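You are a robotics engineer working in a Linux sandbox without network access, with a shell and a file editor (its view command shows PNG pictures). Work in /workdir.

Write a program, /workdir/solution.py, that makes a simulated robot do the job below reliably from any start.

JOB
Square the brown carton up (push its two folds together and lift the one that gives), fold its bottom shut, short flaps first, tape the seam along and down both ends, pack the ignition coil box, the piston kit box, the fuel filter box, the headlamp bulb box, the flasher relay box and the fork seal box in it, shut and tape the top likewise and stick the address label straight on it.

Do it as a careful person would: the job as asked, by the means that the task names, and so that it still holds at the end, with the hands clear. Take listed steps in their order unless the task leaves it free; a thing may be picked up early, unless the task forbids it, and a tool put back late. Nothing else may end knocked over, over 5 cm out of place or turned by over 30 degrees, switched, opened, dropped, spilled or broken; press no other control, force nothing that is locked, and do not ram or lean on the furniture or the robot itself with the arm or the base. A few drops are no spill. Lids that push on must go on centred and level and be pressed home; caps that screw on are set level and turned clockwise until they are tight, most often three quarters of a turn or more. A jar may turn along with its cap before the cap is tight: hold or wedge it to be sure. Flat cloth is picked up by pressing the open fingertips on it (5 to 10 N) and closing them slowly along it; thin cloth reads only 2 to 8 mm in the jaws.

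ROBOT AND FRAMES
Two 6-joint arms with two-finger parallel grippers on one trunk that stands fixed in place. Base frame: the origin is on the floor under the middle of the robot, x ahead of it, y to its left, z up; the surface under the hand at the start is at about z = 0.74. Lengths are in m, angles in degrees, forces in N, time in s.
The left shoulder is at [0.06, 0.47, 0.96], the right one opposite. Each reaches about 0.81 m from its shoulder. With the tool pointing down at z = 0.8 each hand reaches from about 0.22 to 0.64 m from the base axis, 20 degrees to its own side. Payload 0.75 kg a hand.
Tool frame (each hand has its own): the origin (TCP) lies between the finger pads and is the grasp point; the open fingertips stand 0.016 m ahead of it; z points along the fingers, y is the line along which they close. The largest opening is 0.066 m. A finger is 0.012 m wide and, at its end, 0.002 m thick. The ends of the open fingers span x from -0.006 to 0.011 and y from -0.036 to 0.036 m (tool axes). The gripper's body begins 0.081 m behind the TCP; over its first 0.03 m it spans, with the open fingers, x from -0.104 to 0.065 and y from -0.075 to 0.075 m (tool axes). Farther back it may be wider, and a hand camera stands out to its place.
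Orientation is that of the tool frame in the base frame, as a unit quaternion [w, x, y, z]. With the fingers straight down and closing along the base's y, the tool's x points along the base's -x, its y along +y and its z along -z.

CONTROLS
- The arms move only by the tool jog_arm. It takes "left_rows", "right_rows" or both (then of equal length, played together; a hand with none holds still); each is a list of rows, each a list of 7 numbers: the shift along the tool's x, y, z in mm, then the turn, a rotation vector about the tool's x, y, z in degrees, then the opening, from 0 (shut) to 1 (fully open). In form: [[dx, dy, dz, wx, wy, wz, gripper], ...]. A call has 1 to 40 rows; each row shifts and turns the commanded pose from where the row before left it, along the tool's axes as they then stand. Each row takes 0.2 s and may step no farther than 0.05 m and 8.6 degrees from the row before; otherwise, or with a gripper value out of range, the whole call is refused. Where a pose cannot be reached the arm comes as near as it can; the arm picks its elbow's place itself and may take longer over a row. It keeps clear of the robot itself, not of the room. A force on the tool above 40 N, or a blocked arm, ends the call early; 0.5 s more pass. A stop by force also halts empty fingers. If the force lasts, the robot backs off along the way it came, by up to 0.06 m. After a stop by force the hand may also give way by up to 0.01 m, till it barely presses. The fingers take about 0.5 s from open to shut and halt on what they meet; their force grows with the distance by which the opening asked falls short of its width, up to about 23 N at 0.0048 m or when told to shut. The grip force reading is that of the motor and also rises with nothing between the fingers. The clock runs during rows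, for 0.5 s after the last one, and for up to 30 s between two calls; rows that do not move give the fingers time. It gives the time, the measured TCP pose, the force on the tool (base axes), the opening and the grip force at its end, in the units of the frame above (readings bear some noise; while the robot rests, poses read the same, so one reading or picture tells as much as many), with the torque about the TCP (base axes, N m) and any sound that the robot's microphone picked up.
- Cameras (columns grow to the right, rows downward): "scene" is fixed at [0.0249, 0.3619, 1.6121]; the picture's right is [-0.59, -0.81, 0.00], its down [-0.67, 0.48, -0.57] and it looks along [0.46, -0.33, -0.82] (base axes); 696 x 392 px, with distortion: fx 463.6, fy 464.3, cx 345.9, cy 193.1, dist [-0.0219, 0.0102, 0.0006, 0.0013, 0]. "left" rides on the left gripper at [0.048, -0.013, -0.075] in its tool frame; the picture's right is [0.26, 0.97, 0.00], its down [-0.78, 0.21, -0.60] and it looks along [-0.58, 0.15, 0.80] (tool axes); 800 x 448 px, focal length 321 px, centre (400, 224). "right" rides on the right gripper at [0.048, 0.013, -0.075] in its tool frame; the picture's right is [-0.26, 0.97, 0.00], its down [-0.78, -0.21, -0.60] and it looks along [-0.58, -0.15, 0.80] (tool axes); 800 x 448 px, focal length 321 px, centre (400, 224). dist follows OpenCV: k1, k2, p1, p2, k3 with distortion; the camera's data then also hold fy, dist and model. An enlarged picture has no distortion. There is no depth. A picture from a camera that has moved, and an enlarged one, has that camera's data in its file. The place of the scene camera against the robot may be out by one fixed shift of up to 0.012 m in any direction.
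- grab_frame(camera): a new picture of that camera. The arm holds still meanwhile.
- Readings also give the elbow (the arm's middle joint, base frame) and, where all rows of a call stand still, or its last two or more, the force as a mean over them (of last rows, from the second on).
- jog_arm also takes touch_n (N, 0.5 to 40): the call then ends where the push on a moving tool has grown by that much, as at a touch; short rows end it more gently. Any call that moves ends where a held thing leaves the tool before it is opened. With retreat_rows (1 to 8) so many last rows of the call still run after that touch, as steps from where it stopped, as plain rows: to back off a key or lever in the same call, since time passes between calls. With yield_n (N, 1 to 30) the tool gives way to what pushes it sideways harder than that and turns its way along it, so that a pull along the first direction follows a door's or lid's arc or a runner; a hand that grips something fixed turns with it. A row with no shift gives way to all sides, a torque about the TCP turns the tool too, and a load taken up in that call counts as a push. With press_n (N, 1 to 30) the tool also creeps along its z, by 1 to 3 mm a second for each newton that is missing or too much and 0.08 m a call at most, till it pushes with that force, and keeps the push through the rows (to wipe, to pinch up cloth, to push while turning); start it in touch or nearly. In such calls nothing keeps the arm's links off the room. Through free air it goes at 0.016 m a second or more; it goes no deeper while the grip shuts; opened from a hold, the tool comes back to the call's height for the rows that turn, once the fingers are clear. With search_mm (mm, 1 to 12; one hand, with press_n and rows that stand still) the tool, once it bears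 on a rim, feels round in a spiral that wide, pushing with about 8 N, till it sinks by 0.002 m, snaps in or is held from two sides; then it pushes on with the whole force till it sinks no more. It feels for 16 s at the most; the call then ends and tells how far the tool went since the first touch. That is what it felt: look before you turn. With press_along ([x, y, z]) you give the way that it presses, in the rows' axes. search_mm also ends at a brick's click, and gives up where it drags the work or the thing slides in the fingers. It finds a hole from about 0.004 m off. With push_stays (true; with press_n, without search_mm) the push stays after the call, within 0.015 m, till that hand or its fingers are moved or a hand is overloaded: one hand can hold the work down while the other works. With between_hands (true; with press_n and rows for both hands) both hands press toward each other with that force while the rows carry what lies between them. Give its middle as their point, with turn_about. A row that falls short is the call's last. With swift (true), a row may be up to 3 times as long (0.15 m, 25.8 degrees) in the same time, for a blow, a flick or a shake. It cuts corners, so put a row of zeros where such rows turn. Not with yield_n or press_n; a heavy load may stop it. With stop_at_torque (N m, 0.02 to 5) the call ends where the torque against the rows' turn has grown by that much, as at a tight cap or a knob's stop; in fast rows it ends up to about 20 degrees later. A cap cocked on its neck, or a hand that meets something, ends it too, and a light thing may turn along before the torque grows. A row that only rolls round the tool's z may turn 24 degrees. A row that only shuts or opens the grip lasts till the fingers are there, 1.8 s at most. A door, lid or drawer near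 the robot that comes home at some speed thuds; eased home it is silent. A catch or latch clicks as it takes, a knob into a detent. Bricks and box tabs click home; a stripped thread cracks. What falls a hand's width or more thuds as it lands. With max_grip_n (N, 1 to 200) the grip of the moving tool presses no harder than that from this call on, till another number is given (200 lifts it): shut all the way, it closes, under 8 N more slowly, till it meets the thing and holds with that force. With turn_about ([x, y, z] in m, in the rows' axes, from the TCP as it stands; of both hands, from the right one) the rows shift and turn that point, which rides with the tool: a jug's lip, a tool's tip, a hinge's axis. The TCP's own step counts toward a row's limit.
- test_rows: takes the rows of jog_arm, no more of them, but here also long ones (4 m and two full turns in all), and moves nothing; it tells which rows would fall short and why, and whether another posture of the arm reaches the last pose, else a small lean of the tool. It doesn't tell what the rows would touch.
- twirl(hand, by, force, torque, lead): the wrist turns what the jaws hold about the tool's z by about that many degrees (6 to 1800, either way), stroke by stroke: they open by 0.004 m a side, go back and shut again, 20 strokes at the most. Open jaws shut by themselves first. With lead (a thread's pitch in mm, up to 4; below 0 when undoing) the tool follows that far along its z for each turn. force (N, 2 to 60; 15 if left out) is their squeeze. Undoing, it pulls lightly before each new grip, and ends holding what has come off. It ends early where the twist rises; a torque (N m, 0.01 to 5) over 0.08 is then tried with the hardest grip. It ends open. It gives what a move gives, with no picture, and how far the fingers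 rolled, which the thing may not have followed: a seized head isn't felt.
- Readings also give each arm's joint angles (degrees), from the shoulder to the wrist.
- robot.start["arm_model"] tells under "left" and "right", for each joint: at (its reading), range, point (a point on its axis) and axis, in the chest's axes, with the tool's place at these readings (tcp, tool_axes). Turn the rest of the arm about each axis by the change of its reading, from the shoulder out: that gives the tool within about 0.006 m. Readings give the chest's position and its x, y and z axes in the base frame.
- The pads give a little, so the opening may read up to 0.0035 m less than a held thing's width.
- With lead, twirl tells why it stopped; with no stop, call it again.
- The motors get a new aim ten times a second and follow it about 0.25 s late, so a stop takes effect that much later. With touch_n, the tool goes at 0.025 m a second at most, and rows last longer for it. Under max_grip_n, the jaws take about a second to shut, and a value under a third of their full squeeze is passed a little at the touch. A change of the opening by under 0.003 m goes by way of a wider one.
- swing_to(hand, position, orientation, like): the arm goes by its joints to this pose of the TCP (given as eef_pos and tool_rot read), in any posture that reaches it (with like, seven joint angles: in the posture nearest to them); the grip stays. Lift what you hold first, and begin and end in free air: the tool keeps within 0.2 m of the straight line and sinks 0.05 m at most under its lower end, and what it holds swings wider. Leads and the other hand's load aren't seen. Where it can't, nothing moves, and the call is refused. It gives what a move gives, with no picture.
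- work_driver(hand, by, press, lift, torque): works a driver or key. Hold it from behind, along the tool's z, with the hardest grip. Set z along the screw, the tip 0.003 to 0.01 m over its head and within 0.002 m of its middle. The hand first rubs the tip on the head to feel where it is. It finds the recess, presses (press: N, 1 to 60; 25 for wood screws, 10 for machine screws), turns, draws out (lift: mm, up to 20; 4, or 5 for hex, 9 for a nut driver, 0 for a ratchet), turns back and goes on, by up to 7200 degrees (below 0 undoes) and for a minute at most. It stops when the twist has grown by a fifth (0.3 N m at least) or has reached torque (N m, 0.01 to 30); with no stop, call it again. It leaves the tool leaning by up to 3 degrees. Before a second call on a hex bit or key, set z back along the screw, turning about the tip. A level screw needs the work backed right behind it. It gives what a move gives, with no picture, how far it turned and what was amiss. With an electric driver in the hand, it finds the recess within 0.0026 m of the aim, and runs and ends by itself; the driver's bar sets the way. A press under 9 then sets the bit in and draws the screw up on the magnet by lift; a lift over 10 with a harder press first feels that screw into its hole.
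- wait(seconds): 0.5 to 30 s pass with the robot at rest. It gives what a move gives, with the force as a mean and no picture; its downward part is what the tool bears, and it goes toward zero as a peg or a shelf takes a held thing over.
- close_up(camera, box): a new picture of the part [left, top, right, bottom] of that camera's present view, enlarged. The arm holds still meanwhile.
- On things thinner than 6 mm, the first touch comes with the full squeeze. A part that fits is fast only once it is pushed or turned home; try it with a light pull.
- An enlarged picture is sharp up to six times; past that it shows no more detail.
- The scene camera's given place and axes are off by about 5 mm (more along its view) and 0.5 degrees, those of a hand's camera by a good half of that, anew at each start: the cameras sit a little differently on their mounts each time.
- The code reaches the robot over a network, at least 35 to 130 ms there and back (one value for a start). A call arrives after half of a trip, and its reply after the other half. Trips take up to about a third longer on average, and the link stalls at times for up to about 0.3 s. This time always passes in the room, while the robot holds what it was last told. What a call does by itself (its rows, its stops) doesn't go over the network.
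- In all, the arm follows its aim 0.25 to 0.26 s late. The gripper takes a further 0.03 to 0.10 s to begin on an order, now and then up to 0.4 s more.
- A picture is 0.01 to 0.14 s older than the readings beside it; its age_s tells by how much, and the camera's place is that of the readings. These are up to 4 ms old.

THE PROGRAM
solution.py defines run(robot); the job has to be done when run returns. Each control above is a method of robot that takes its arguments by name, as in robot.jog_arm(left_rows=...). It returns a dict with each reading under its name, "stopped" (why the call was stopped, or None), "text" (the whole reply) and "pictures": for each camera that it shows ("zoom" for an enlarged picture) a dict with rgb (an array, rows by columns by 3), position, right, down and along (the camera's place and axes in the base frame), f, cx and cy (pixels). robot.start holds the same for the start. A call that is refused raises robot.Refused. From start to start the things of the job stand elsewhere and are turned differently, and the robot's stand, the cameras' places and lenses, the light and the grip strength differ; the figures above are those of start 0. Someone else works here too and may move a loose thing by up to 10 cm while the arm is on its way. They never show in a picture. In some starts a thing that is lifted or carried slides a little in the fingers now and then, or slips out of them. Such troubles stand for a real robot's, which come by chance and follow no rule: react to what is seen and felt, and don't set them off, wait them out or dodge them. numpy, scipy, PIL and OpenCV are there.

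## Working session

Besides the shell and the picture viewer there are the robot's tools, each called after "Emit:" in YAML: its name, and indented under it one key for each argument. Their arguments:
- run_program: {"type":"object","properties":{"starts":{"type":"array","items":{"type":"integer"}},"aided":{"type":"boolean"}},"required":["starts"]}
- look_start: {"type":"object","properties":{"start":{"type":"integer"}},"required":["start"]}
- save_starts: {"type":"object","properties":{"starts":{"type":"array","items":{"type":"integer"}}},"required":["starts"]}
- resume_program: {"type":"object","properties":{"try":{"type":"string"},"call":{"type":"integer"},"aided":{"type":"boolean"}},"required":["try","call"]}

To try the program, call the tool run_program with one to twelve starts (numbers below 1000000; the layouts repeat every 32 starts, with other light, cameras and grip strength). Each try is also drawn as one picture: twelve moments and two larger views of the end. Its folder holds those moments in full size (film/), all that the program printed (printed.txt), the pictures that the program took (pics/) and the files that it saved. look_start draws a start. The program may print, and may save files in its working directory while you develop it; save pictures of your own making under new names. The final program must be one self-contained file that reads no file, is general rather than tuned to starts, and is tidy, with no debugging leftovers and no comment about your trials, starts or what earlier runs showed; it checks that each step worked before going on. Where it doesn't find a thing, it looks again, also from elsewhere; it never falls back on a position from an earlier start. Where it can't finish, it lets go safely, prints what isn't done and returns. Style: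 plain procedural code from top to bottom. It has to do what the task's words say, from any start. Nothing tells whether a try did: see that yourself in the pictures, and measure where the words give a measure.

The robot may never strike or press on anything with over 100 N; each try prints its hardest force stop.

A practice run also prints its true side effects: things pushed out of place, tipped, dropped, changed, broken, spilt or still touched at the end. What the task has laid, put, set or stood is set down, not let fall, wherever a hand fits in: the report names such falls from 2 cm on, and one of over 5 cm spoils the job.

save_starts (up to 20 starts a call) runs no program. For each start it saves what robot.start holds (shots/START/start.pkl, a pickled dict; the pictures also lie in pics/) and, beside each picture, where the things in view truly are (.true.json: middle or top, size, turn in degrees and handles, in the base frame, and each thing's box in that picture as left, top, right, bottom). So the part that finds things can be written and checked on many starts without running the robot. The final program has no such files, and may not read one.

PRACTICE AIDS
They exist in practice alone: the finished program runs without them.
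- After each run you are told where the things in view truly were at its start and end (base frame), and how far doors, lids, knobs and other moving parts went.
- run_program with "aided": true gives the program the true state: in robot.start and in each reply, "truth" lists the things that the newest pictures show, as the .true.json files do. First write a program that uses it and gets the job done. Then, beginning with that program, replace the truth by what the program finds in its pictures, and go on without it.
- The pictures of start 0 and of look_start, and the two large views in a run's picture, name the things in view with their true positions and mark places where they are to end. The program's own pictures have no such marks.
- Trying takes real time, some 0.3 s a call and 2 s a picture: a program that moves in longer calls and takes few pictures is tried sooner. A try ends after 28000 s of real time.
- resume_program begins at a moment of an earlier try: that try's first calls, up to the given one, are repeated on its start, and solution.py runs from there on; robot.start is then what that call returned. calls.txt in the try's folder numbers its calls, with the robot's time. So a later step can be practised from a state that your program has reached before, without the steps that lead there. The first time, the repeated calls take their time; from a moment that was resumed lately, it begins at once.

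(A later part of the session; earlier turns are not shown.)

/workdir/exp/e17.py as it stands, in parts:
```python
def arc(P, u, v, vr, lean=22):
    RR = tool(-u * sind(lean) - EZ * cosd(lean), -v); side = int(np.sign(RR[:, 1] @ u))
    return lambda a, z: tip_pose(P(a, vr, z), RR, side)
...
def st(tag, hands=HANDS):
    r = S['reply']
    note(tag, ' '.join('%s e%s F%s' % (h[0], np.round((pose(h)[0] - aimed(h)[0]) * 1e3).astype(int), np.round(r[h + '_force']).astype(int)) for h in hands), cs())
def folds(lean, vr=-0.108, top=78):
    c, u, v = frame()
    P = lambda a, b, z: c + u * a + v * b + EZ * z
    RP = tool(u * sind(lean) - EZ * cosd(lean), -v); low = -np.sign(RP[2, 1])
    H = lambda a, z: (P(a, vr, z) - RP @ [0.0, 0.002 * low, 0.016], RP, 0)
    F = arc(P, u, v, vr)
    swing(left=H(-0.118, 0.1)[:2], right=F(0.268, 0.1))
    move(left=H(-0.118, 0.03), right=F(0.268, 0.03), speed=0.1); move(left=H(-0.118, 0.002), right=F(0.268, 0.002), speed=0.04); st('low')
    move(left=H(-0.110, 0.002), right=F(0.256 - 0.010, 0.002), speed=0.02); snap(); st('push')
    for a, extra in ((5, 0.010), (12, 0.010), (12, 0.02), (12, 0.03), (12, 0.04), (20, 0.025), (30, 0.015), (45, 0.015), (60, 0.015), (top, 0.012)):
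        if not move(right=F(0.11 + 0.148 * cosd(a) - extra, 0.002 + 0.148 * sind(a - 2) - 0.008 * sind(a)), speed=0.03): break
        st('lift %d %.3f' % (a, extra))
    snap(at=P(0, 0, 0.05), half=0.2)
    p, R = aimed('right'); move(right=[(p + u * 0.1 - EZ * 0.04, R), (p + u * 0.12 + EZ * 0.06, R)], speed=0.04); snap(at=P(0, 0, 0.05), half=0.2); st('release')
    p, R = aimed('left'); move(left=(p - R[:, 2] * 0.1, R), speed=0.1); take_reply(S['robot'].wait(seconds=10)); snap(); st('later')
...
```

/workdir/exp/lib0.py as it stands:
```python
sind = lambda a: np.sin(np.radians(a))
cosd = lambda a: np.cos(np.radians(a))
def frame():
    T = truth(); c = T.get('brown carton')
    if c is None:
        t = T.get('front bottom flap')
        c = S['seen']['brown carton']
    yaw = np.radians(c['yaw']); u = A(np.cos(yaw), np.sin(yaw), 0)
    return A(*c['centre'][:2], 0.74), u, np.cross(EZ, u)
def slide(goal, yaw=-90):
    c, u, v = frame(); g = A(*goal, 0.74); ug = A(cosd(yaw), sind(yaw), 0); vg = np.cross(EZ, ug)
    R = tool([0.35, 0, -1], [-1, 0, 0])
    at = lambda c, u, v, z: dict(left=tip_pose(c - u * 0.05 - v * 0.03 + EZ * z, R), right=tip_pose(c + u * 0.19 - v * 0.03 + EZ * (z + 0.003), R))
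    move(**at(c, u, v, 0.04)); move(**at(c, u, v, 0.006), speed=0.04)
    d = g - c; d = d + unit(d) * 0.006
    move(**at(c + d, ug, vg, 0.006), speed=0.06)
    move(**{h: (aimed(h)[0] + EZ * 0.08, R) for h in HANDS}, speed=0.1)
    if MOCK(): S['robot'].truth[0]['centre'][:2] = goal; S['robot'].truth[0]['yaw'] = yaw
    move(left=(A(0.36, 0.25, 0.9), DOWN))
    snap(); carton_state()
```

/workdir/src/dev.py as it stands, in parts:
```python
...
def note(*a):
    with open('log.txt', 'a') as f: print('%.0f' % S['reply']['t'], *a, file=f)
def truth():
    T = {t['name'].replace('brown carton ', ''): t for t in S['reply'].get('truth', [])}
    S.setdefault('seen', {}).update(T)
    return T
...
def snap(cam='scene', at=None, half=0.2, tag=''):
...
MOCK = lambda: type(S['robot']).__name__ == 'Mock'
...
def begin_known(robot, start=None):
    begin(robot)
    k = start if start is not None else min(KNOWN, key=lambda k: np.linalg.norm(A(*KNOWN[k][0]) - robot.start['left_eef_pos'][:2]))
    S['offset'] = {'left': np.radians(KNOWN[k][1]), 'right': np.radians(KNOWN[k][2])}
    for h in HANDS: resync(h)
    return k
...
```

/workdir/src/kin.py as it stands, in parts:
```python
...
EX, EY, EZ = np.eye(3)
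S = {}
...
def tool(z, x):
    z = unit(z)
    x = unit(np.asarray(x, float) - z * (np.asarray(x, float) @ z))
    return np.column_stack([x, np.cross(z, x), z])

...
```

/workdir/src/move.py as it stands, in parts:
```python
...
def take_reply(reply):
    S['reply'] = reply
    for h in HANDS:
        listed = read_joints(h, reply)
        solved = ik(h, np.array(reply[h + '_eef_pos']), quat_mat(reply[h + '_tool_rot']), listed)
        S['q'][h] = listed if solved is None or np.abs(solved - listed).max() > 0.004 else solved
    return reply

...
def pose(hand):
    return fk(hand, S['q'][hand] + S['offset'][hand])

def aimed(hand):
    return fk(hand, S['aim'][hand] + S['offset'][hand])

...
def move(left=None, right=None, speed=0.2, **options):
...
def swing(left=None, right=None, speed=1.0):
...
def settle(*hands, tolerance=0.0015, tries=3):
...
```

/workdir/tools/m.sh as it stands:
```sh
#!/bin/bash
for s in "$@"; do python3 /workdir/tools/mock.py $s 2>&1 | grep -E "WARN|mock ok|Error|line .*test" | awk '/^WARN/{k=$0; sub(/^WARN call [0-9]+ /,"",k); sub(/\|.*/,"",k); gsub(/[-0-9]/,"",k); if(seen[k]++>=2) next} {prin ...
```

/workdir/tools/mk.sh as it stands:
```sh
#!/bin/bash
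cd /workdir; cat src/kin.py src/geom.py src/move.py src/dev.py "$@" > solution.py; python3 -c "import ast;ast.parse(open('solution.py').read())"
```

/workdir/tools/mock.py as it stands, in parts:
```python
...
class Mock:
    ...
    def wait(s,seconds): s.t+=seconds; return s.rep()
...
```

Emit:
run_program:
  starts: [1]
  aided: true

```text
start 1: the program ran to its end; ended at 41 s after 23 calls; force stops 0; side effects: none; picture: runs/031_start1/film.png
truly, at the start (base frame, m): brown carton middle [0.46, 0.05, 0.742], turned -90.0 degrees; ignition coil box middle [0.557, 0.342, 0.764], turned -96.0 degrees; brown carton inside top [0.415, 0.05, 0.818], turned -90.0 degrees; piston kit box middle [0.374, 0.379, 0.765], turned -94.0 degrees; fuel filter box middle [0.464, 0.364, 0.762], turned -101.0 degrees; headlamp bulb box middle [0.45, 0.255, 0.763], turned -95.0 degrees; flasher relay box middle [0.543, 0.232, 0.763], turned -102.0 degrees; fork seal box middle [0.36, 0.274, 0.756], turned -100.0 degrees; address label middle [0.538, -0.474, 0.815], turned -98.0 degrees; order tray middle [0.457, 0.309, 0.746], turned -98.0 degrees; brown carton back bottom flap middle [0.371, -0.1, 0.751], turned to 0.0 degrees (shut 90.0, open 0.0); new pad pin middle [0.537, 0.508, 0.766], turned 35.0 degrees; brown carton front bottom flap middle [0.371, 0.05, 0.742], turned to 0.0 degrees (shut 90.0, open 0.0); brown carton left bottom flap middle [0.375, 0.085, 0.748], turned to 0.0 degrees (shut 90.0, open 0.0); brown carton left wall middle [0.46, 0.085, 0.748], turned to 2.0 degrees (shut 90.0, open 0.0); brown carton back wall middle [0.46, -0.1, 0.751], turned to 178.0 degrees (shut 90.0, open 0.0)
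truly, at the end (base frame, m): brown carton middle [0.468, 0.059, 0.742], turned -86.0 degrees; ignition coil box middle [0.555, 0.356, 0.764], turned -93.0 degrees; brown carton inside top [0.423, 0.056, 0.818], turned -86.0 degrees; piston kit box middle [0.369, 0.386, 0.765], turned -91.0 degrees; fuel filter box middle [0.461, 0.375, 0.762], turned -98.0 degrees; headlamp bulb box middle [0.451, 0.266, 0.763], turned -92.0 degrees; flasher relay box middle [0.545, 0.247, 0.763], turned -99.0 degrees; fork seal box middle [0.361, 0.28, 0.756], turned -97.0 degrees; address label middle [0.538, -0.474, 0.815], turned -98.0 degrees; brown carton left bottom flap middle [0.38, 0.088, 0.749], turned to 0.4 degrees (shut 90.0, open 0.0); order tray middle [0.456, 0.321, 0.746], turned -95.0 degrees; brown carton left wall middle [0.465, 0.094, 0.75], turned to 3.0 degrees (shut 90.0, open 0.0); brown carton front bottom flap middle [0.379, 0.052, 0.742], turned to 0.0 degrees (shut 90.0, open 0.0); brown carton back bottom flap middle [0.391, -0.097, 0.754], turned to -0.8 degrees (shut 90.0, open 0.0); brown carton left top flap middle [0.55, 0.101, 0.749], turned to 0.3 degrees (shut 90.0, open 0.0); brown carton back wall middle [0.479, -0.09, 0.754], turned to 177.0 degrees (shut 90.0, open 0.0)
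truly, parts that move: brown carton back bottom flap turns from 90 (shut) to 0 (open) degrees: 0 at the start, -2.2 to 0 on the way, -0.8 at the end; brown carton front bottom flap turns from 90 (shut) to 0 (open) degrees: 0 at the start, -0.9 to 0 on the way, 0 at the end; brown carton left bottom flap turns from 90 (shut) to 0 (open) degrees: 0 at the start, 0 to 2.4 on the way, 0.4 at the end; brown carton left wall turns from 90 (shut) to 0 (open) degrees: 2 at the start, 2 to 25.6 on the way, 3 at the end; brown carton back wall turns from 90 (shut) to 0 (open) degrees: 178 at the start, 154.4 to 178 on the way, 177 at the end; brown carton left top flap turns from 90 (shut) to 0 (open) degrees: 0.5 at the start, 0.3 to 1.8 on the way, 0.3 at the end; brown carton right bottom flap turns from 90 (shut) to 0 (open) degrees: 3.8 at the start, 0.8 to 3.8 on the way, 0.8 at the end; brown carton front top flap turns from 90 (shut) to 0 (open) degrees: 0.1 at the start, 0.1 to 0.1 on the way, 0.1 at the end
```

Emit:
resume_program:
  try: "028_start3"
  call: 41
  aided: true

```text
start 3: the program crashed; ended at 111 s after 26 calls; force stops 0; side effects: post carton right bottom is still touched; post carton front bottom is still touched; picture: runs/032_start3/film.png
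truly, at the start (base frame, m): brown carton middle [0.426, 0.034, 0.742], turned -91.0 degrees; ignition coil box middle [0.537, 0.35, 0.764], turned -94.0 degrees; brown carton inside top [0.382, 0.035, 0.818], turned -91.0 degrees; piston kit box middle [0.353, 0.382, 0.765], turned -92.0 degrees; fuel filter box middle [0.444, 0.37, 0.762], turned -99.0 degrees; headlamp bulb box middle [0.433, 0.26, 0.763], turned -93.0 degrees; flasher relay box middle [0.526, 0.241, 0.763], turned -100.0 degrees; fork seal box middle [0.342, 0.276, 0.756], turned -98.0 degrees; address label middle [0.415, -0.481, 0.815], turned -84.0 degrees; brown carton back bottom flap middle [0.334, -0.113, 0.751], turned to 0.0 degrees (shut 90.0, open 0.0); brown carton right bottom flap middle [0.337, -0.149, 0.744], turned to -0.0 degrees (shut 90.0, open 0.0); brown carton front bottom flap middle [0.338, 0.036, 0.742], turned to 0.0 degrees (shut 90.0, open 0.0); brown carton left bottom flap middle [0.342, 0.071, 0.748], turned to 0.0 degrees (shut 90.0, open 0.0); brown carton back wall middle [0.423, -0.116, 0.751], turned to 178.0 degrees (shut 90.0, open 0.0); order tray middle [0.438, 0.315, 0.746], turned -96.0 degrees; new pad pin middle [0.537, 0.508, 0.766], turned 35.0 degrees
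truly, at the end (base frame, m): brown carton middle [0.499, 0.074, 0.742], turned -85.0 degrees; ignition coil box middle [0.537, 0.353, 0.764], turned -93.0 degrees; brown carton inside top [0.455, 0.07, 0.818], turned -85.0 degrees; piston kit box middle [0.352, 0.383, 0.765], turned -91.0 degrees; fuel filter box middle [0.443, 0.372, 0.762], turned -98.0 degrees; headlamp bulb box middle [0.433, 0.262, 0.763], turned -92.0 degrees; flasher relay box middle [0.527, 0.244, 0.763], turned -99.0 degrees; fork seal box middle [0.343, 0.278, 0.756], turned -97.0 degrees; address label middle [0.415, -0.481, 0.815], turned -84.0 degrees; brown carton back bottom flap middle [0.422, -0.068, 0.811], turned to 1.6 degrees (shut 90.0, open 0.0); brown carton right bottom flap middle [0.43, -0.111, 0.774], turned to -1.6 degrees (shut 90.0, open 0.0); brown carton back wall middle [0.511, -0.06, 0.812], turned to 153.6 degrees (shut 90.0, open 0.0); brown carton front bottom flap middle [0.411, 0.066, 0.742], turned to 0.0 degrees (shut 90.0, open 0.0); brown carton right wall middle [0.514, -0.104, 0.775], turned to 26.4 degrees (shut 90.0, open 0.0); brown carton left bottom flap middle [0.411, 0.11, 0.779], turned to 0.4 degrees (shut 90.0, open 0.0); brown carton back top flap middle [0.599, -0.053, 0.812], turned to 0.0 degrees (shut 90.0, open 0.0)
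truly, parts that move: brown carton back bottom flap turns from 90 (shut) to 0 (open) degrees: 0 at the start, 0 to 1.7 on the way, 1.6 at the end; brown carton right bottom flap turns from 90 (shut) to 0 (open) degrees: -0 at the start, -4.6 to 1.3 on the way, -1.6 at the end; brown carton front bottom flap turns from 90 (shut) to 0 (open) degrees: 0 at the start, -0.6 to 0.1 on the way, 0 at the end; brown carton left bottom flap turns from 90 (shut) to 0 (open) degrees: 0 at the start, 0 to 0.4 on the way, 0.4 at the end; brown carton back wall turns from 90 (shut) to 0 (open) degrees: 178 at the start, 91.1 to 178 on the way, 153.6 at the end; brown carton right wall turns from 90 (shut) to 0 (open) degrees: 52.2 at the start, 26.4 to 88.9 on the way, 26.4 at the end; brown carton back top flap turns from 90 (shut) to 0 (open) degrees: 0 at the start, 0 to 0 on the way, 0 at the end; brown carton front top flap turns from 90 (shut) to 0 (open) degrees: 0.3 at the start, 0.3 to 0.3 on the way, 0.3 at the end
Traceback (most recent call last):
  File "solution.py", line 376, in run
    begin_known(robot, 3); return overbend()
                                  ~~~~~~~~^^
  File "solution.py", line 370, in overbend
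    move(right=[W(a) for a in np.linspace(90, top, 8)], speed=0.06); snap(at=P(0, 0, 0.05), half=0.2); st('at %d' % top)
    ~~~~^^^^^^^^^^^^^^^^^^^^^^^^^^^^^^^^^^^^^^^^^^^^^^^^^^^^^^^^^^^
  File "solution.py", line 211, in move
    return play({h: joint_path(h, poses[h]) for h in goals}, grips, **options)
                    ~~~~~~~~~~^^^^^^^^^^^^^
  File "solution.py", line 152, in joint_path
    raise ValueError('%s hand cannot reach %s %s %s' % (hand, np.round(p, 3), np.round(R.T, 2).tolist(), q if q is None else np.degrees(q).round()))
ValueError: right hand cannot reach [0.424 0.095 0.824] [[-1.0, -0.02, 0.0], [-0.02, 0.91, 0.42], [-0.01, 0.42, -0.91]] None
```

```bash
cd /workdir && for r in $(ls runs | tail -2); do echo $r; cut -c1-170 runs/$r/log.txt; done
```

```text
031_start1
7 low l e[ 0 -1  0] F[-3  2  3] r e[-1 -2 -1] F[ 0 -1  3] c([0.46, 0.05, 0.742], -90.0, 0) th[2.0]
9 push l e[1 2 0] F[-4  6  5] r e[ 2 -7 -1] F[ -5 -10   7] c([0.463, 0.053, 0.742], -91.0, 0) th[2.0]
10 lift 5 0.010 l e[ 2  3 -1] F[-2  4  3] r e[ 2 -6 -2] F[ 3 -2 -3] c([0.463, 0.054, 0.743], -90.0, 1) th[2.0]
11 lift 12 0.010 l e[ 3  3 -1] F[-3  5  2] r e[ 3 -7 -2] F[ 0 -4 -4] c([0.463, 0.054, 0.749], -90.0, 3) th[2.0]
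12 lift 12 0.020 l e[ 6  7 -1] F[-2  7  2] r e[  7 -13  -2] F[-4 -9  1] c([0.466, 0.059, 0.748], -90.0, 3) th[2.0]
13 lift 12 0.030 l e[ 9 10 -2] F[-2 10  2] r e[ 11 -20  -5] F[ -3 -13   0] c([0.468, 0.062, 0.748], -90.0, 3) th[2.0]
14 lift 12 0.040 l e[11 12 -2] F[-2 12  7] r e[ 16 -27  -6] F[ -3 -18   1] c([0.471, 0.066, 0.748], -90.0, 3) th[2.0]
15 lift 20 0.025 l e[11 12 -2] F[-2 10  4] r e[ 10 -16  -4] F[ 4 -5 -3] c([0.47, 0.065, 0.754], -90.0, 6) th[2.0]
16 lift 30 0.015 l e[11 12 -2] F[-1 11  4] r e[  9 -14  -2] F[-1 -8 -2] c([0.47, 0.065, 0.761], -91.0, 10) th[2.0]
18 lift 45 0.015 l e[11 12 -2] F[-2 12  6] r e[ 21 -30  -5] F[ -2 -17   0] c([0.473, 0.07, 0.769], -89.0, 15) th[2.0]
20 lift 60 0.015 l e[ 4  4 -2] F[-4  6  3] r e[ 5 -5  0] F[-3 -7  0] c([0.47, 0.076, 0.794], -86.0, 29) th[2.0999999999999943]
23 lift 78 0.012 l e[ 5  6 -2] F[-2  6  3] r e[ 24 -17   9] F[ -3 -14  10] c([0.477, 0.08, 0.787], -83.0, 24) th[25.400000000000006]
29 release l e[ 1  0 -2] F[-1  1  1] r e[-1  0  0] F[ 0  0 -2] c([0.468, 0.059, 0.742], -86.0, 0) th[3.0]
41 later l e[-3  2  0] F[ 2 -1 -2] r e[1 0 5] F[ 0  1 -1] c([0.468, 0.059, 0.742], -86.0, 0) th[3.0]
032_start3
62 held l e[ 5 -7 12] F[-1  3 12] r e[1 0 1] F[ 0  0 -1] c([0.494, 0.072, 0.742], -89.0, 0) th[52.2]
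68 90 l e[ 5 -7 11] F[ 0  3 14] r e[ 1 -2 -1] F[-4 -5  1] c([0.494, 0.072, 0.742], -89.0, 0) th[88.9]
71 shifted l e[ 7  1 12] F[-1  8 10] r e[ 0  0 -2] F[ 5  4 -1] c([0.492, 0.067, 0.742], -87.0, 0) th[51.3]
77 at 135 l e[ 7  0 12] F[-1  5 11] r e[ 5 -4  2] F[-6 -9  2] c([0.491, 0.066, 0.742], -86.0, 0) th[37.1]
81 back l e[ 7 -1 12] F[-1  5 11] r e[ 0  0 -3] F[ 5  4 -1] c([0.49, 0.066, 0.742], -86.0, 0) th[33.900000000000006]
92 later l e[ 7 -1 12] F[-1  6 11] r e[ 0  0 -1] F[4 2 0] c([0.49, 0.066, 0.742], -86.0, 0) th[33.900000000000006]
96 at 150 l e[17  6 12] F[-1  7 12] r e[ 13 -12   4] F[-10 -20  11] c([0.5, 0.074, 0.742], -86.0, 0) th[27.2]
101 back l e[17  5 12] F[ 0  4 11] r e[ 2  0 -2] F[4 4 0] c([0.5, 0.074, 0.742], -85.0, 0) th[26.400000000000006]
111 later l e[17  5 12] F[ 1  4 11] r e[ 2  0 -1] F[ 3  3 -1] c([0.499, 0.074, 0.742], -85.0, 0) th[26.400000000000006]
```

```bash
cd /workdir && python3 - <<'E'
s=open('exp/e17.py').read()
head=s[:s.index('def folds')]
open('exp/lib0.py','a').write(head)
open('exp/e18.py','w').write('''
def ledge(lean=48, u0=0.022, extra=0.006, vr=-0.108, press=0.005):
    slide([0.48, 0.04])
    c, u, v = frame()
    P = lambda a, b, z: c + u * a + v * b + EZ * z
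    RP = tool(v * sind(lean) - EZ * cosd(lean), u); low = -np.sign(RP[2, 1])
    H = lambda a, b, z: (P(a, b, z) - RP @ [0.0025, 0.002 * low, 0.016], RP, 0)
    F = arc(P, u, v, vr)
    swing(left=H(u0, -0.135, 0.06)[:2], right=F(0.268, 0.1))
    move(left=H(u0, -0.135, 0.025), right=F(0.268, 0.03)); move(left=H(u0, -0.135, 0.008), right=F(0.268, 0.002), speed=0.04); settle('left'); st('low')
    move(left=H(u0, -0.122, 0.007), speed=0.02); st('in')
    move(left=[H(u0, -0.121, 0.002), H(u0, -0.119, 0.0), H(u0 - 0.002, -0.120, -press)], speed=0.02); snap('left'); snap(); st('pressed')
    note(pose('left')[0]); c0 = c; c, u, v = frame(); H0 = aimed('left')
    move(right=F(0.256 - extra, 0.002), speed=0.02); snap(); st('push')
    A_ = lambda a: F(0.11 + 0.148 * cosd(a) - extra, 0.002 + 0.148 * sind(a - 2) - 0.012 * sind(a))
    for a in (6, 10, 15):
        move(right=A_(a), speed=0.03); st('lift %d' % a); note(pose('left')[0])
    move(left=(H0[0] + v * 0.012, H0[1]), speed=0.02); snap('left'); snap(); st('slid in'); note(pose('left')[0])
    move(left=(H0[0] + v * 0.008 - u * 0.03 - EZ * 0.003, H0[1]), speed=0.02); st('along'); note(pose('left')[0])
    for a in (30, 60, 90, 115):
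        if not move(right=[A_(b) for b in (a - 10, a)], speed=0.05): break
        st('lift %d' % a)
    move(right=[A_(b) for b in (100, 80, 60, 45)], speed=0.06); snap(at=P(0, 0, 0.05), half=0.2); st('back')
def overbend():
    snap(); c, u, v = frame()
    P = lambda a, b, z: c + u * a + v * b + EZ * z
    p, R = aimed('left'); move(left=(p - v * 0.02 + EZ * 0.08, R)); RS = tool(u * 0.2 - EZ, u)
    swing(left=(P(-0.13, -0.01, 0.15), RS)); move(left=(P(-0.13, -0.01, 0.028), RS, 1)); move(left=(P(-0.02, -0.01, 0.028), RS), speed=0.06); move(left=(P(-0.06, -0.01, 0.15), RS))
    if MOCK(): S["robot"].truth[0]["centre"][1] -= 0.095
    snap(); st('pushed'); c, u, v = frame()
    RP = tool(v * sind(48) - EZ * cosd(48), u); low = -np.sign(RP[2, 1])
    H = lambda a, b, z: (P(a, b, z) - RP @ [0.0, 0.002 * low, 0.016], RP, 0)
    move(left=(P(-0.1, -0.2, 0.15), RS)); swing(left=H(-0.03, -0.17, 0.1)[:2])
    move(left=[H(-0.03, -0.14, 0.03), H(-0.03, -0.115, 0.012)], speed=0.05); move(left=H(-0.032, -0.118, -0.008), speed=0.02); snap(); st('held')
    F = arc(P, u, v, -0.07, 25)
    W = lambda a: F(0.11 + 0.13 * cosd(a) + 0.0035 * sind(a), 0.0035 + 0.13 * sind(a) - 0.0035 * cosd(a))
    move(right=[F(0.24, 0.2), F(0.24, 0.1), W(45)], speed=0.1)
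    move(right=[W(a) for a in np.linspace(50, 90, 5)], speed=0.06); snap(); st('90')
    for top in (135, 150, 160):
        move(right=[W(a) for a in np.linspace(90, top, 8)], speed=0.06); snap(at=P(0, 0, 0.05), half=0.2); st('at %d' % top)
        move(right=[W(a) for a in np.linspace(top, 55, 10)], speed=0.08); snap(); st('back')
        take_reply(S['robot'].wait(seconds=10)); snap(); st('later')
    p, R = aimed('left'); move(left=(p - v * 0.02 + EZ * 0.04, R), speed=0.05); snap(at=P(0, 0, 0.05), half=0.2); st('end')
def run(robot):
    if robot.start['t'] > 1:
        begin_known(robot, 3); return overbend()
    k = begin_known(robot)
    {1: ledge, 3: lambda: (slide([0.494, 0.072]), overbend())}[k]()
''')
E
tools/mk.sh exp/lib0.py exp/e18.py && tools/m.sh 1 3
```

```text
WARN call 6 {'left q5': -7} | ledge swing(left=H(u0, -0.135, 0.06)[:2], right=F(0.268, 0.1))
WARN call 7 {'left body': -9} | ledge move(left=H(u0, -0.135, 0.025), right=F(0.268, 0.03)); move(left=H(u0,
WARN call 8 {'left body': -9} | ledge move(left=H(u0, -0.135, 0.025), right=F(0.268, 0.03)); move(left=H(u0,
WARN call 12 {'left table': -1} | ledge move(left=[H(u0, -0.121, 0.002), H(u0, -0.119, 0.0), H(u0 - 0.002, -0.
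WARN call 13 {'left table': -1} | ledge move(right=F(0.256 - extra, 0.002), speed=0.02); snap(); st('push')
mock ok, t=40
WARN call 12 {'left q5': -8} | overbend move(left=(P(-0.1, -0.2, 0.15), RS)); swing(left=H(-0.03, -0.17, 0.1)[
WARN call 13 {'left body': -3} | overbend move(left=[H(-0.03, -0.14, 0.03), H(-0.03, -0.115, 0.012)], speed=0.05
mock ok, t=95
```

Emit:
run_program:
  starts: [1]
  aided: true

```text
start 1: the program ran to its end; ended at 41 s after 30 calls; force stops 0; side effects: post carton front bottom is still touched; picture: runs/033_start1/film.png
truly, at the start (base frame, m): brown carton middle [0.46, 0.05, 0.742], turned -90.0 degrees; ignition coil box middle [0.557, 0.342, 0.764], turned -96.0 degrees; brown carton inside top [0.415, 0.05, 0.818], turned -90.0 degrees; piston kit box middle [0.374, 0.379, 0.765], turned -94.0 degrees; fuel filter box middle [0.464, 0.364, 0.762], turned -101.0 degrees; headlamp bulb box middle [0.45, 0.255, 0.763], turned -95.0 degrees; flasher relay box middle [0.543, 0.232, 0.763], turned -102.0 degrees; fork seal box middle [0.36, 0.274, 0.756], turned -100.0 degrees; address label middle [0.538, -0.474, 0.815], turned -98.0 degrees; order tray middle [0.457, 0.309, 0.746], turned -98.0 degrees; brown carton back bottom flap middle [0.371, -0.1, 0.751], turned to 0.0 degrees (shut 90.0, open 0.0); new pad pin middle [0.537, 0.508, 0.766], turned 35.0 degrees; brown carton front bottom flap middle [0.371, 0.05, 0.742], turned to 0.0 degrees (shut 90.0, open 0.0); brown carton left bottom flap middle [0.375, 0.085, 0.748], turned to 0.0 degrees (shut 90.0, open 0.0); brown carton left wall middle [0.46, 0.085, 0.748], turned to 2.0 degrees (shut 90.0, open 0.0); brown carton back wall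 middle [0.46, -0.1, 0.751], turned to 178.0 degrees (shut 90.0, open 0.0)
truly, at the end (base frame, m): brown carton middle [0.495, 0.05, 0.742], turned -90.0 degrees; ignition coil box middle [0.557, 0.342, 0.764], turned -96.0 degrees; brown carton inside top [0.451, 0.05, 0.818], turned -90.0 degrees; piston kit box middle [0.374, 0.379, 0.765], turned -94.0 degrees; fuel filter box middle [0.464, 0.364, 0.762], turned -101.0 degrees; headlamp bulb box middle [0.45, 0.255, 0.763], turned -95.0 degrees; flasher relay box middle [0.543, 0.232, 0.763], turned -102.0 degrees; fork seal box middle [0.36, 0.274, 0.756], turned -100.0 degrees; address label middle [0.538, -0.474, 0.815], turned -98.0 degrees; brown carton front bottom flap middle [0.406, 0.05, 0.742], turned to -0.0 degrees (shut 90.0, open 0.0); brown carton right bottom flap middle [0.41, -0.11, 0.799], turned to 1.4 degrees (shut 90.0, open 0.0); brown carton left bottom flap middle [0.411, 0.111, 0.801], turned to 0.3 degrees (shut 90.0, open 0.0); brown carton back bottom flap middle [0.406, -0.05, 0.857], turned to -0.9 degrees (shut 90.0, open 0.0); brown carton right wall middle [0.495, -0.112, 0.798], turned to 47.9 degrees (shut 90.0, open 0.0); brown carton back wall middle [0.495, -0.05, 0.857], turned to 132.1 degrees (shut 90.0, open 0.0); brown carton left wall middle [0.496, 0.111, 0.801], turned to 47.9 degrees (shut 90.0, open 0.0)
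truly, parts that move: brown carton back bottom flap turns from 90 (shut) to 0 (open) degrees: 0 at the start, -1 to 0 on the way, -0.9 at the end; brown carton front bottom flap turns from 90 (shut) to 0 (open) degrees: 0 at the start, -0.2 to 0.1 on the way, -0 at the end; brown carton left bottom flap turns from 90 (shut) to 0 (open) degrees: 0 at the start, 0 to 0.4 on the way, 0.3 at the end; brown carton left wall turns from 90 (shut) to 0 (open) degrees: 2 at the start, 2 to 114.5 on the way, 47.9 at the end; brown carton back wall turns from 90 (shut) to 0 (open) degrees: 178 at the start, 65.5 to 178 on the way, 132.1 at the end; brown carton left top flap turns from 90 (shut) to 0 (open) degrees: 0 at the start, 0 to 0 on the way, 0 at the end; brown carton back top flap turns from 90 (shut) to 0 (open) degrees: 0 at the start, 0 to 0 on the way, 0 at the end; brown carton right bottom flap turns from 90 (shut) to 0 (open) degrees: 1.5 at the start, 1.4 to 5.9 on the way, 1.4 at the end
```

Emit:
resume_program:
  try: "028_start3"
  call: 41
  aided: true

```text
start 3: the program ran to its end; ended at 140 s after 38 calls; force stops 0; side effects: post carton back bottom is still touched; picture: runs/034_start3/film.png
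truly, at the start (base frame, m): brown carton middle [0.426, 0.034, 0.742], turned -91.0 degrees; ignition coil box middle [0.537, 0.35, 0.764], turned -94.0 degrees; brown carton inside top [0.382, 0.035, 0.818], turned -91.0 degrees; piston kit box middle [0.353, 0.382, 0.765], turned -92.0 degrees; fuel filter box middle [0.444, 0.37, 0.762], turned -99.0 degrees; headlamp bulb box middle [0.433, 0.26, 0.763], turned -93.0 degrees; flasher relay box middle [0.526, 0.241, 0.763], turned -100.0 degrees; fork seal box middle [0.342, 0.276, 0.756], turned -98.0 degrees; address label middle [0.415, -0.481, 0.815], turned -84.0 degrees; brown carton back bottom flap middle [0.334, -0.113, 0.751], turned to 0.0 degrees (shut 90.0, open 0.0); brown carton right bottom flap middle [0.337, -0.149, 0.744], turned to -0.0 degrees (shut 90.0, open 0.0); brown carton front bottom flap middle [0.338, 0.036, 0.742], turned to 0.0 degrees (shut 90.0, open 0.0); brown carton left bottom flap middle [0.342, 0.071, 0.748], turned to 0.0 degrees (shut 90.0, open 0.0); brown carton back wall middle [0.423, -0.116, 0.751], turned to 178.0 degrees (shut 90.0, open 0.0); order tray middle [0.438, 0.315, 0.746], turned -96.0 degrees; new pad pin middle [0.537, 0.508, 0.766], turned 35.0 degrees
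truly, at the end (base frame, m): brown carton middle [0.595, 0.011, 0.742], turned -87.0 degrees; ignition coil box middle [0.537, 0.35, 0.764], turned -93.0 degrees; brown carton inside top [0.55, 0.008, 0.819], turned -87.0 degrees; piston kit box middle [0.352, 0.381, 0.765], turned -91.0 degrees; fuel filter box middle [0.444, 0.369, 0.762], turned -98.0 degrees; headlamp bulb box middle [0.433, 0.26, 0.763], turned -92.0 degrees; flasher relay box middle [0.527, 0.244, 0.763], turned -99.0 degrees; fork seal box middle [0.342, 0.276, 0.756], turned -97.0 degrees; address label middle [0.415, -0.481, 0.815], turned -84.0 degrees; brown carton front bottom flap middle [0.506, 0.006, 0.742], turned to 1.3 degrees (shut 90.0, open 0.0); brown carton right bottom flap middle [0.517, -0.139, 0.809], turned to 0.4 degrees (shut 90.0, open 0.0); brown carton left bottom flap middle [0.506, 0.083, 0.811], turned to -0.1 degrees (shut 90.0, open 0.0); brown carton right wall middle [0.602, -0.136, 0.81], turned to 62.3 degrees (shut 90.0, open 0.0); brown carton back bottom flap middle [0.509, -0.063, 0.876], turned to 3.1 degrees (shut 90.0, open 0.0); brown carton back wall middle [0.597, -0.059, 0.879], turned to 117.7 degrees (shut 90.0, open 0.0); brown carton left wall middle [0.591, 0.087, 0.811], turned to 62.3 degrees (shut 90.0, open 0.0)
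truly, parts that move: brown carton back bottom flap turns from 90 (shut) to 0 (open) degrees: 0 at the start, 0 to 4.3 on the way, 3.1 at the end; brown carton right bottom flap turns from 90 (shut) to 0 (open) degrees: -0 at the start, -0 to 2.7 on the way, 0.4 at the end; brown carton front bottom flap turns from 90 (shut) to 0 (open) degrees: 0 at the start, -0.2 to 1.3 on the way, 1.3 at the end; brown carton left bottom flap turns from 90 (shut) to 0 (open) degrees: 0 at the start, -0.1 to 0.7 on the way, -0.1 at the end; brown carton back wall turns from 90 (shut) to 0 (open) degrees: 178 at the start, 45 to 178 on the way, 117.7 at the end; brown carton right wall turns from 90 (shut) to 0 (open) degrees: 52.2 at the start, 43.8 to 135 on the way, 62.3 at the end; brown carton back top flap turns from 90 (shut) to 0 (open) degrees: 0 at the start, 0 to 0 on the way, 0 at the end; brown carton left top flap turns from 90 (shut) to 0 (open) degrees: 1.4 at the start, 1.4 to 1.4 on the way, 1.4 at the end
```

```bash
cd /workdir && for r in $(ls runs | tail -2); do echo $r; cut -c1-170 runs/$r/log.txt; done
```

```text
033_start1
10    carton ([0.488, 0.041, 0.742], -90.0, 0) {'bw': 178.0, 'bbf': 0.0, 'btf': 0.0, 'fbf': 0.1, 'lbf': 0.0}
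17 low l e[ 0 -1  0] F[-2  4  2] r e[ 1 -2  0] F[1 1 2] c([0.488, 0.041, 0.742], -90.0, 0) th[2.0]
18 in l e[ 0 -1 -1] F[-2  3  2] r e[ 0 -2 -1] F[ 0 -1  2] c([0.492, 0.04, 0.742], -91.0, 0) th[2.0]
20 pressed l e[ 1 -4  8] F[ 0 -2 10] r e[ 0 -2 -1] F[0 0 2] c([0.493, 0.039, 0.742], -91.0, 0) th[2.0]
20 [0.359 0.019 0.755]
22 push l e[ 1 -4  7] F[-1 -1 10] r e[ 3 -9 -1] F[-5 -8  6] c([0.493, 0.039, 0.742], -91.0, 0) th[2.0]
23 lift 6 l e[ 2 -4  8] F[-2  1 11] r e[ 4 -6 -4] F[ 2 -2 -4] c([0.494, 0.04, 0.742], -90.0, 0) th[4.400000000000006]
23 [0.359 0.02  0.755]
24 lift 10 l e[ 2 -4  8] F[-2  1 12] r e[ 4 -7 -2] F[ 1 -3 -4] c([0.494, 0.04, 0.742], -90.0, 0) th[8.699999999999989]
24 [0.359 0.02  0.755]
25 lift 15 l e[ 2 -4  8] F[-1  1 12] r e[ 4 -8 -3] F[ 0 -3 -4] c([0.494, 0.04, 0.742], -90.0, 0) th[12.599999999999994]
25 [0.359 0.02  0.755]
26 slid in l e[ 1 -5  8] F[-3  4 10] r e[ 3 -6 -2] F[ 0 -3 -5] c([0.494, 0.042, 0.742], -91.0, 0) th[12.900000000000006]
26 [0.37  0.018 0.755]
28 along l e[ 2 -8 11] F[ 1 -6  4] r e[ 1 -3 -1] F[-1 -1 -4] c([0.493, 0.044, 0.742], -91.0, 0) th[13.0]
28 [0.368 0.046 0.755]
30 lift 30 l e[ 3 -7 11] F[ 1 -3  4] r e[ 3 -6 -2] F[ 0 -2 -4] c([0.494, 0.046, 0.742], -91.0, 0) th[25.69999999999999]
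32 lift 60 l e[ 4 -5 10] F[ 0 -3  4] r e[ 5 -6 -1] F[-2 -6  0] c([0.495, 0.05, 0.742], -90.0, 0) th[54.400000000000006]
34 lift 90 l e[ 4 -5 11] F[ 2 -2  4] r e[ 3 -4 -2] F[-4 -6  0] c([0.495, 0.05, 0.742], -90.0, 0) th[87.0]
36 lift 115 l e[ 4 -4 11] F[ 1 -2  3] r e[ 3 -3 -1] F[-5 -7  0] c([0.495, 0.05, 0.742], -90.0, 0) th[114.5]
41 back l e[ 4 -4 11] F[ 2 -2  3] r e[1 0 1] F[ 4  3 -1] c([0.495, 0.05, 0.742], -90.0, 0) th[47.900000000000006]
034_start3
63 pushed l e[1 2 3] F[ 3 -3 -1] r e[0 0 1] F[0 1 1] c([0.578, -0.024, 0.742], -90.0, 0) th[43.8]
74 held l e[ 4 -4 11] F[-3  4 11] r e[ 0 -1  3] F[-1  0  1] c([0.578, -0.024, 0.742], -90.0, 0) th[43.8]
80 90 l e[ 4 -6 11] F[-2  3 12] r e[ 3 -3 -2] F[-4 -4  0] c([0.578, -0.024, 0.742], -90.0, 0) th[87.8]
84 at 135 l e[ 4 -6 11] F[-2  3 11] r e[ 3 -3 -1] F[-7 -6  1] c([0.578, -0.024, 0.742], -90.0, 0) th[134.4]
88 back l e[ 4 -6 11] F[-1  4 11] r e[2 0 2] F[4 1 2] c([0.578, -0.024, 0.742], -90.0, 0) th[59.6]
99 later l e[ 5 -6 11] F[-2  2 10] r e[ 2 -1  2] F[2 1 0] c([0.578, -0.024, 0.742], -90.0, 0) th[59.4]
104 at 150 l e[ 8 -4 11] F[0 1 9] r e[13 -9 25] F[-11 -15  19] c([0.588, -0.007, 0.742], -88.0, 0) th[135.0]
108 back l e[ 7 -5 11] F[-1  2 10] r e[ 1 -3  1] F[6 2 0] c([0.589, -0.007, 0.742], -88.0, 0) th[59.1]
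119 later l e[ 7 -4 11] F[ 0  2 11] r e[ 0 -2  2] F[ 3  0 -1] c([0.589, -0.007, 0.742], -88.0, 0) th[59.0]
124 at 160 l e[ 6 -4  8] F[1 0 7] r e[15 -3 40] F[-11 -13  24] c([0.602, 0.016, 0.742], -87.0, 0) th[135.0]
128 back l e[ 6 -4  8] F[0 2 8] r e[ 2 -2  3] F[6 0 2] c([0.595, 0.01, 0.742], -87.0, 0) th[62.5]
139 later l e[ 6 -4  8] F[0 1 9] r e[ 2 -2  3] F[3 0 0] c([0.595, 0.011, 0.742], -87.0, 0) th[62.3]
140 end l e[ 1  0 -4] F[ 4 -6 -3] r e[ 2 -2  3] F[3 0 0] c([0.595, 0.011, 0.742], -87.0, 0) th[62.3]
```

```bash
cd /workdir; ls; wc -l src/*.py exp/*.py; ls runs | tail -20
```

```text
exp
pics
runs
shots
solution.py
src
start0
tools
view
   25 src/base0.py
   64 src/dev.py
   11 src/geom.py
   85 src/kin.py
  150 src/move.py
   29 exp/e1.py
   32 exp/e10.py
   17 exp/e11.py
   94 exp/e12.py
   72 exp/e13.py
   71 exp/e14.py
   45 exp/e15.py
   26 exp/e16.py
   48 exp/e17.py
   48 exp/e18.py
   45 exp/e2.py
   20 exp/e3.py
   20 exp/e4.py
   23 exp/e5.py
   42 exp/e6.py
   34 exp/e7.py
   40 exp/e8.py
   39 exp/e9.py
   29 exp/lib0.py
 1109 total
024_start1
024_start3
024_start5
025_start0
025_start1
025_start3
025_start5
026_start1
026_start5
027_start1
027_start3
027_start5
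028_start1
028_start3
029_start1
030_start3
031_start1
032_start3
033_start1
034_start3
```

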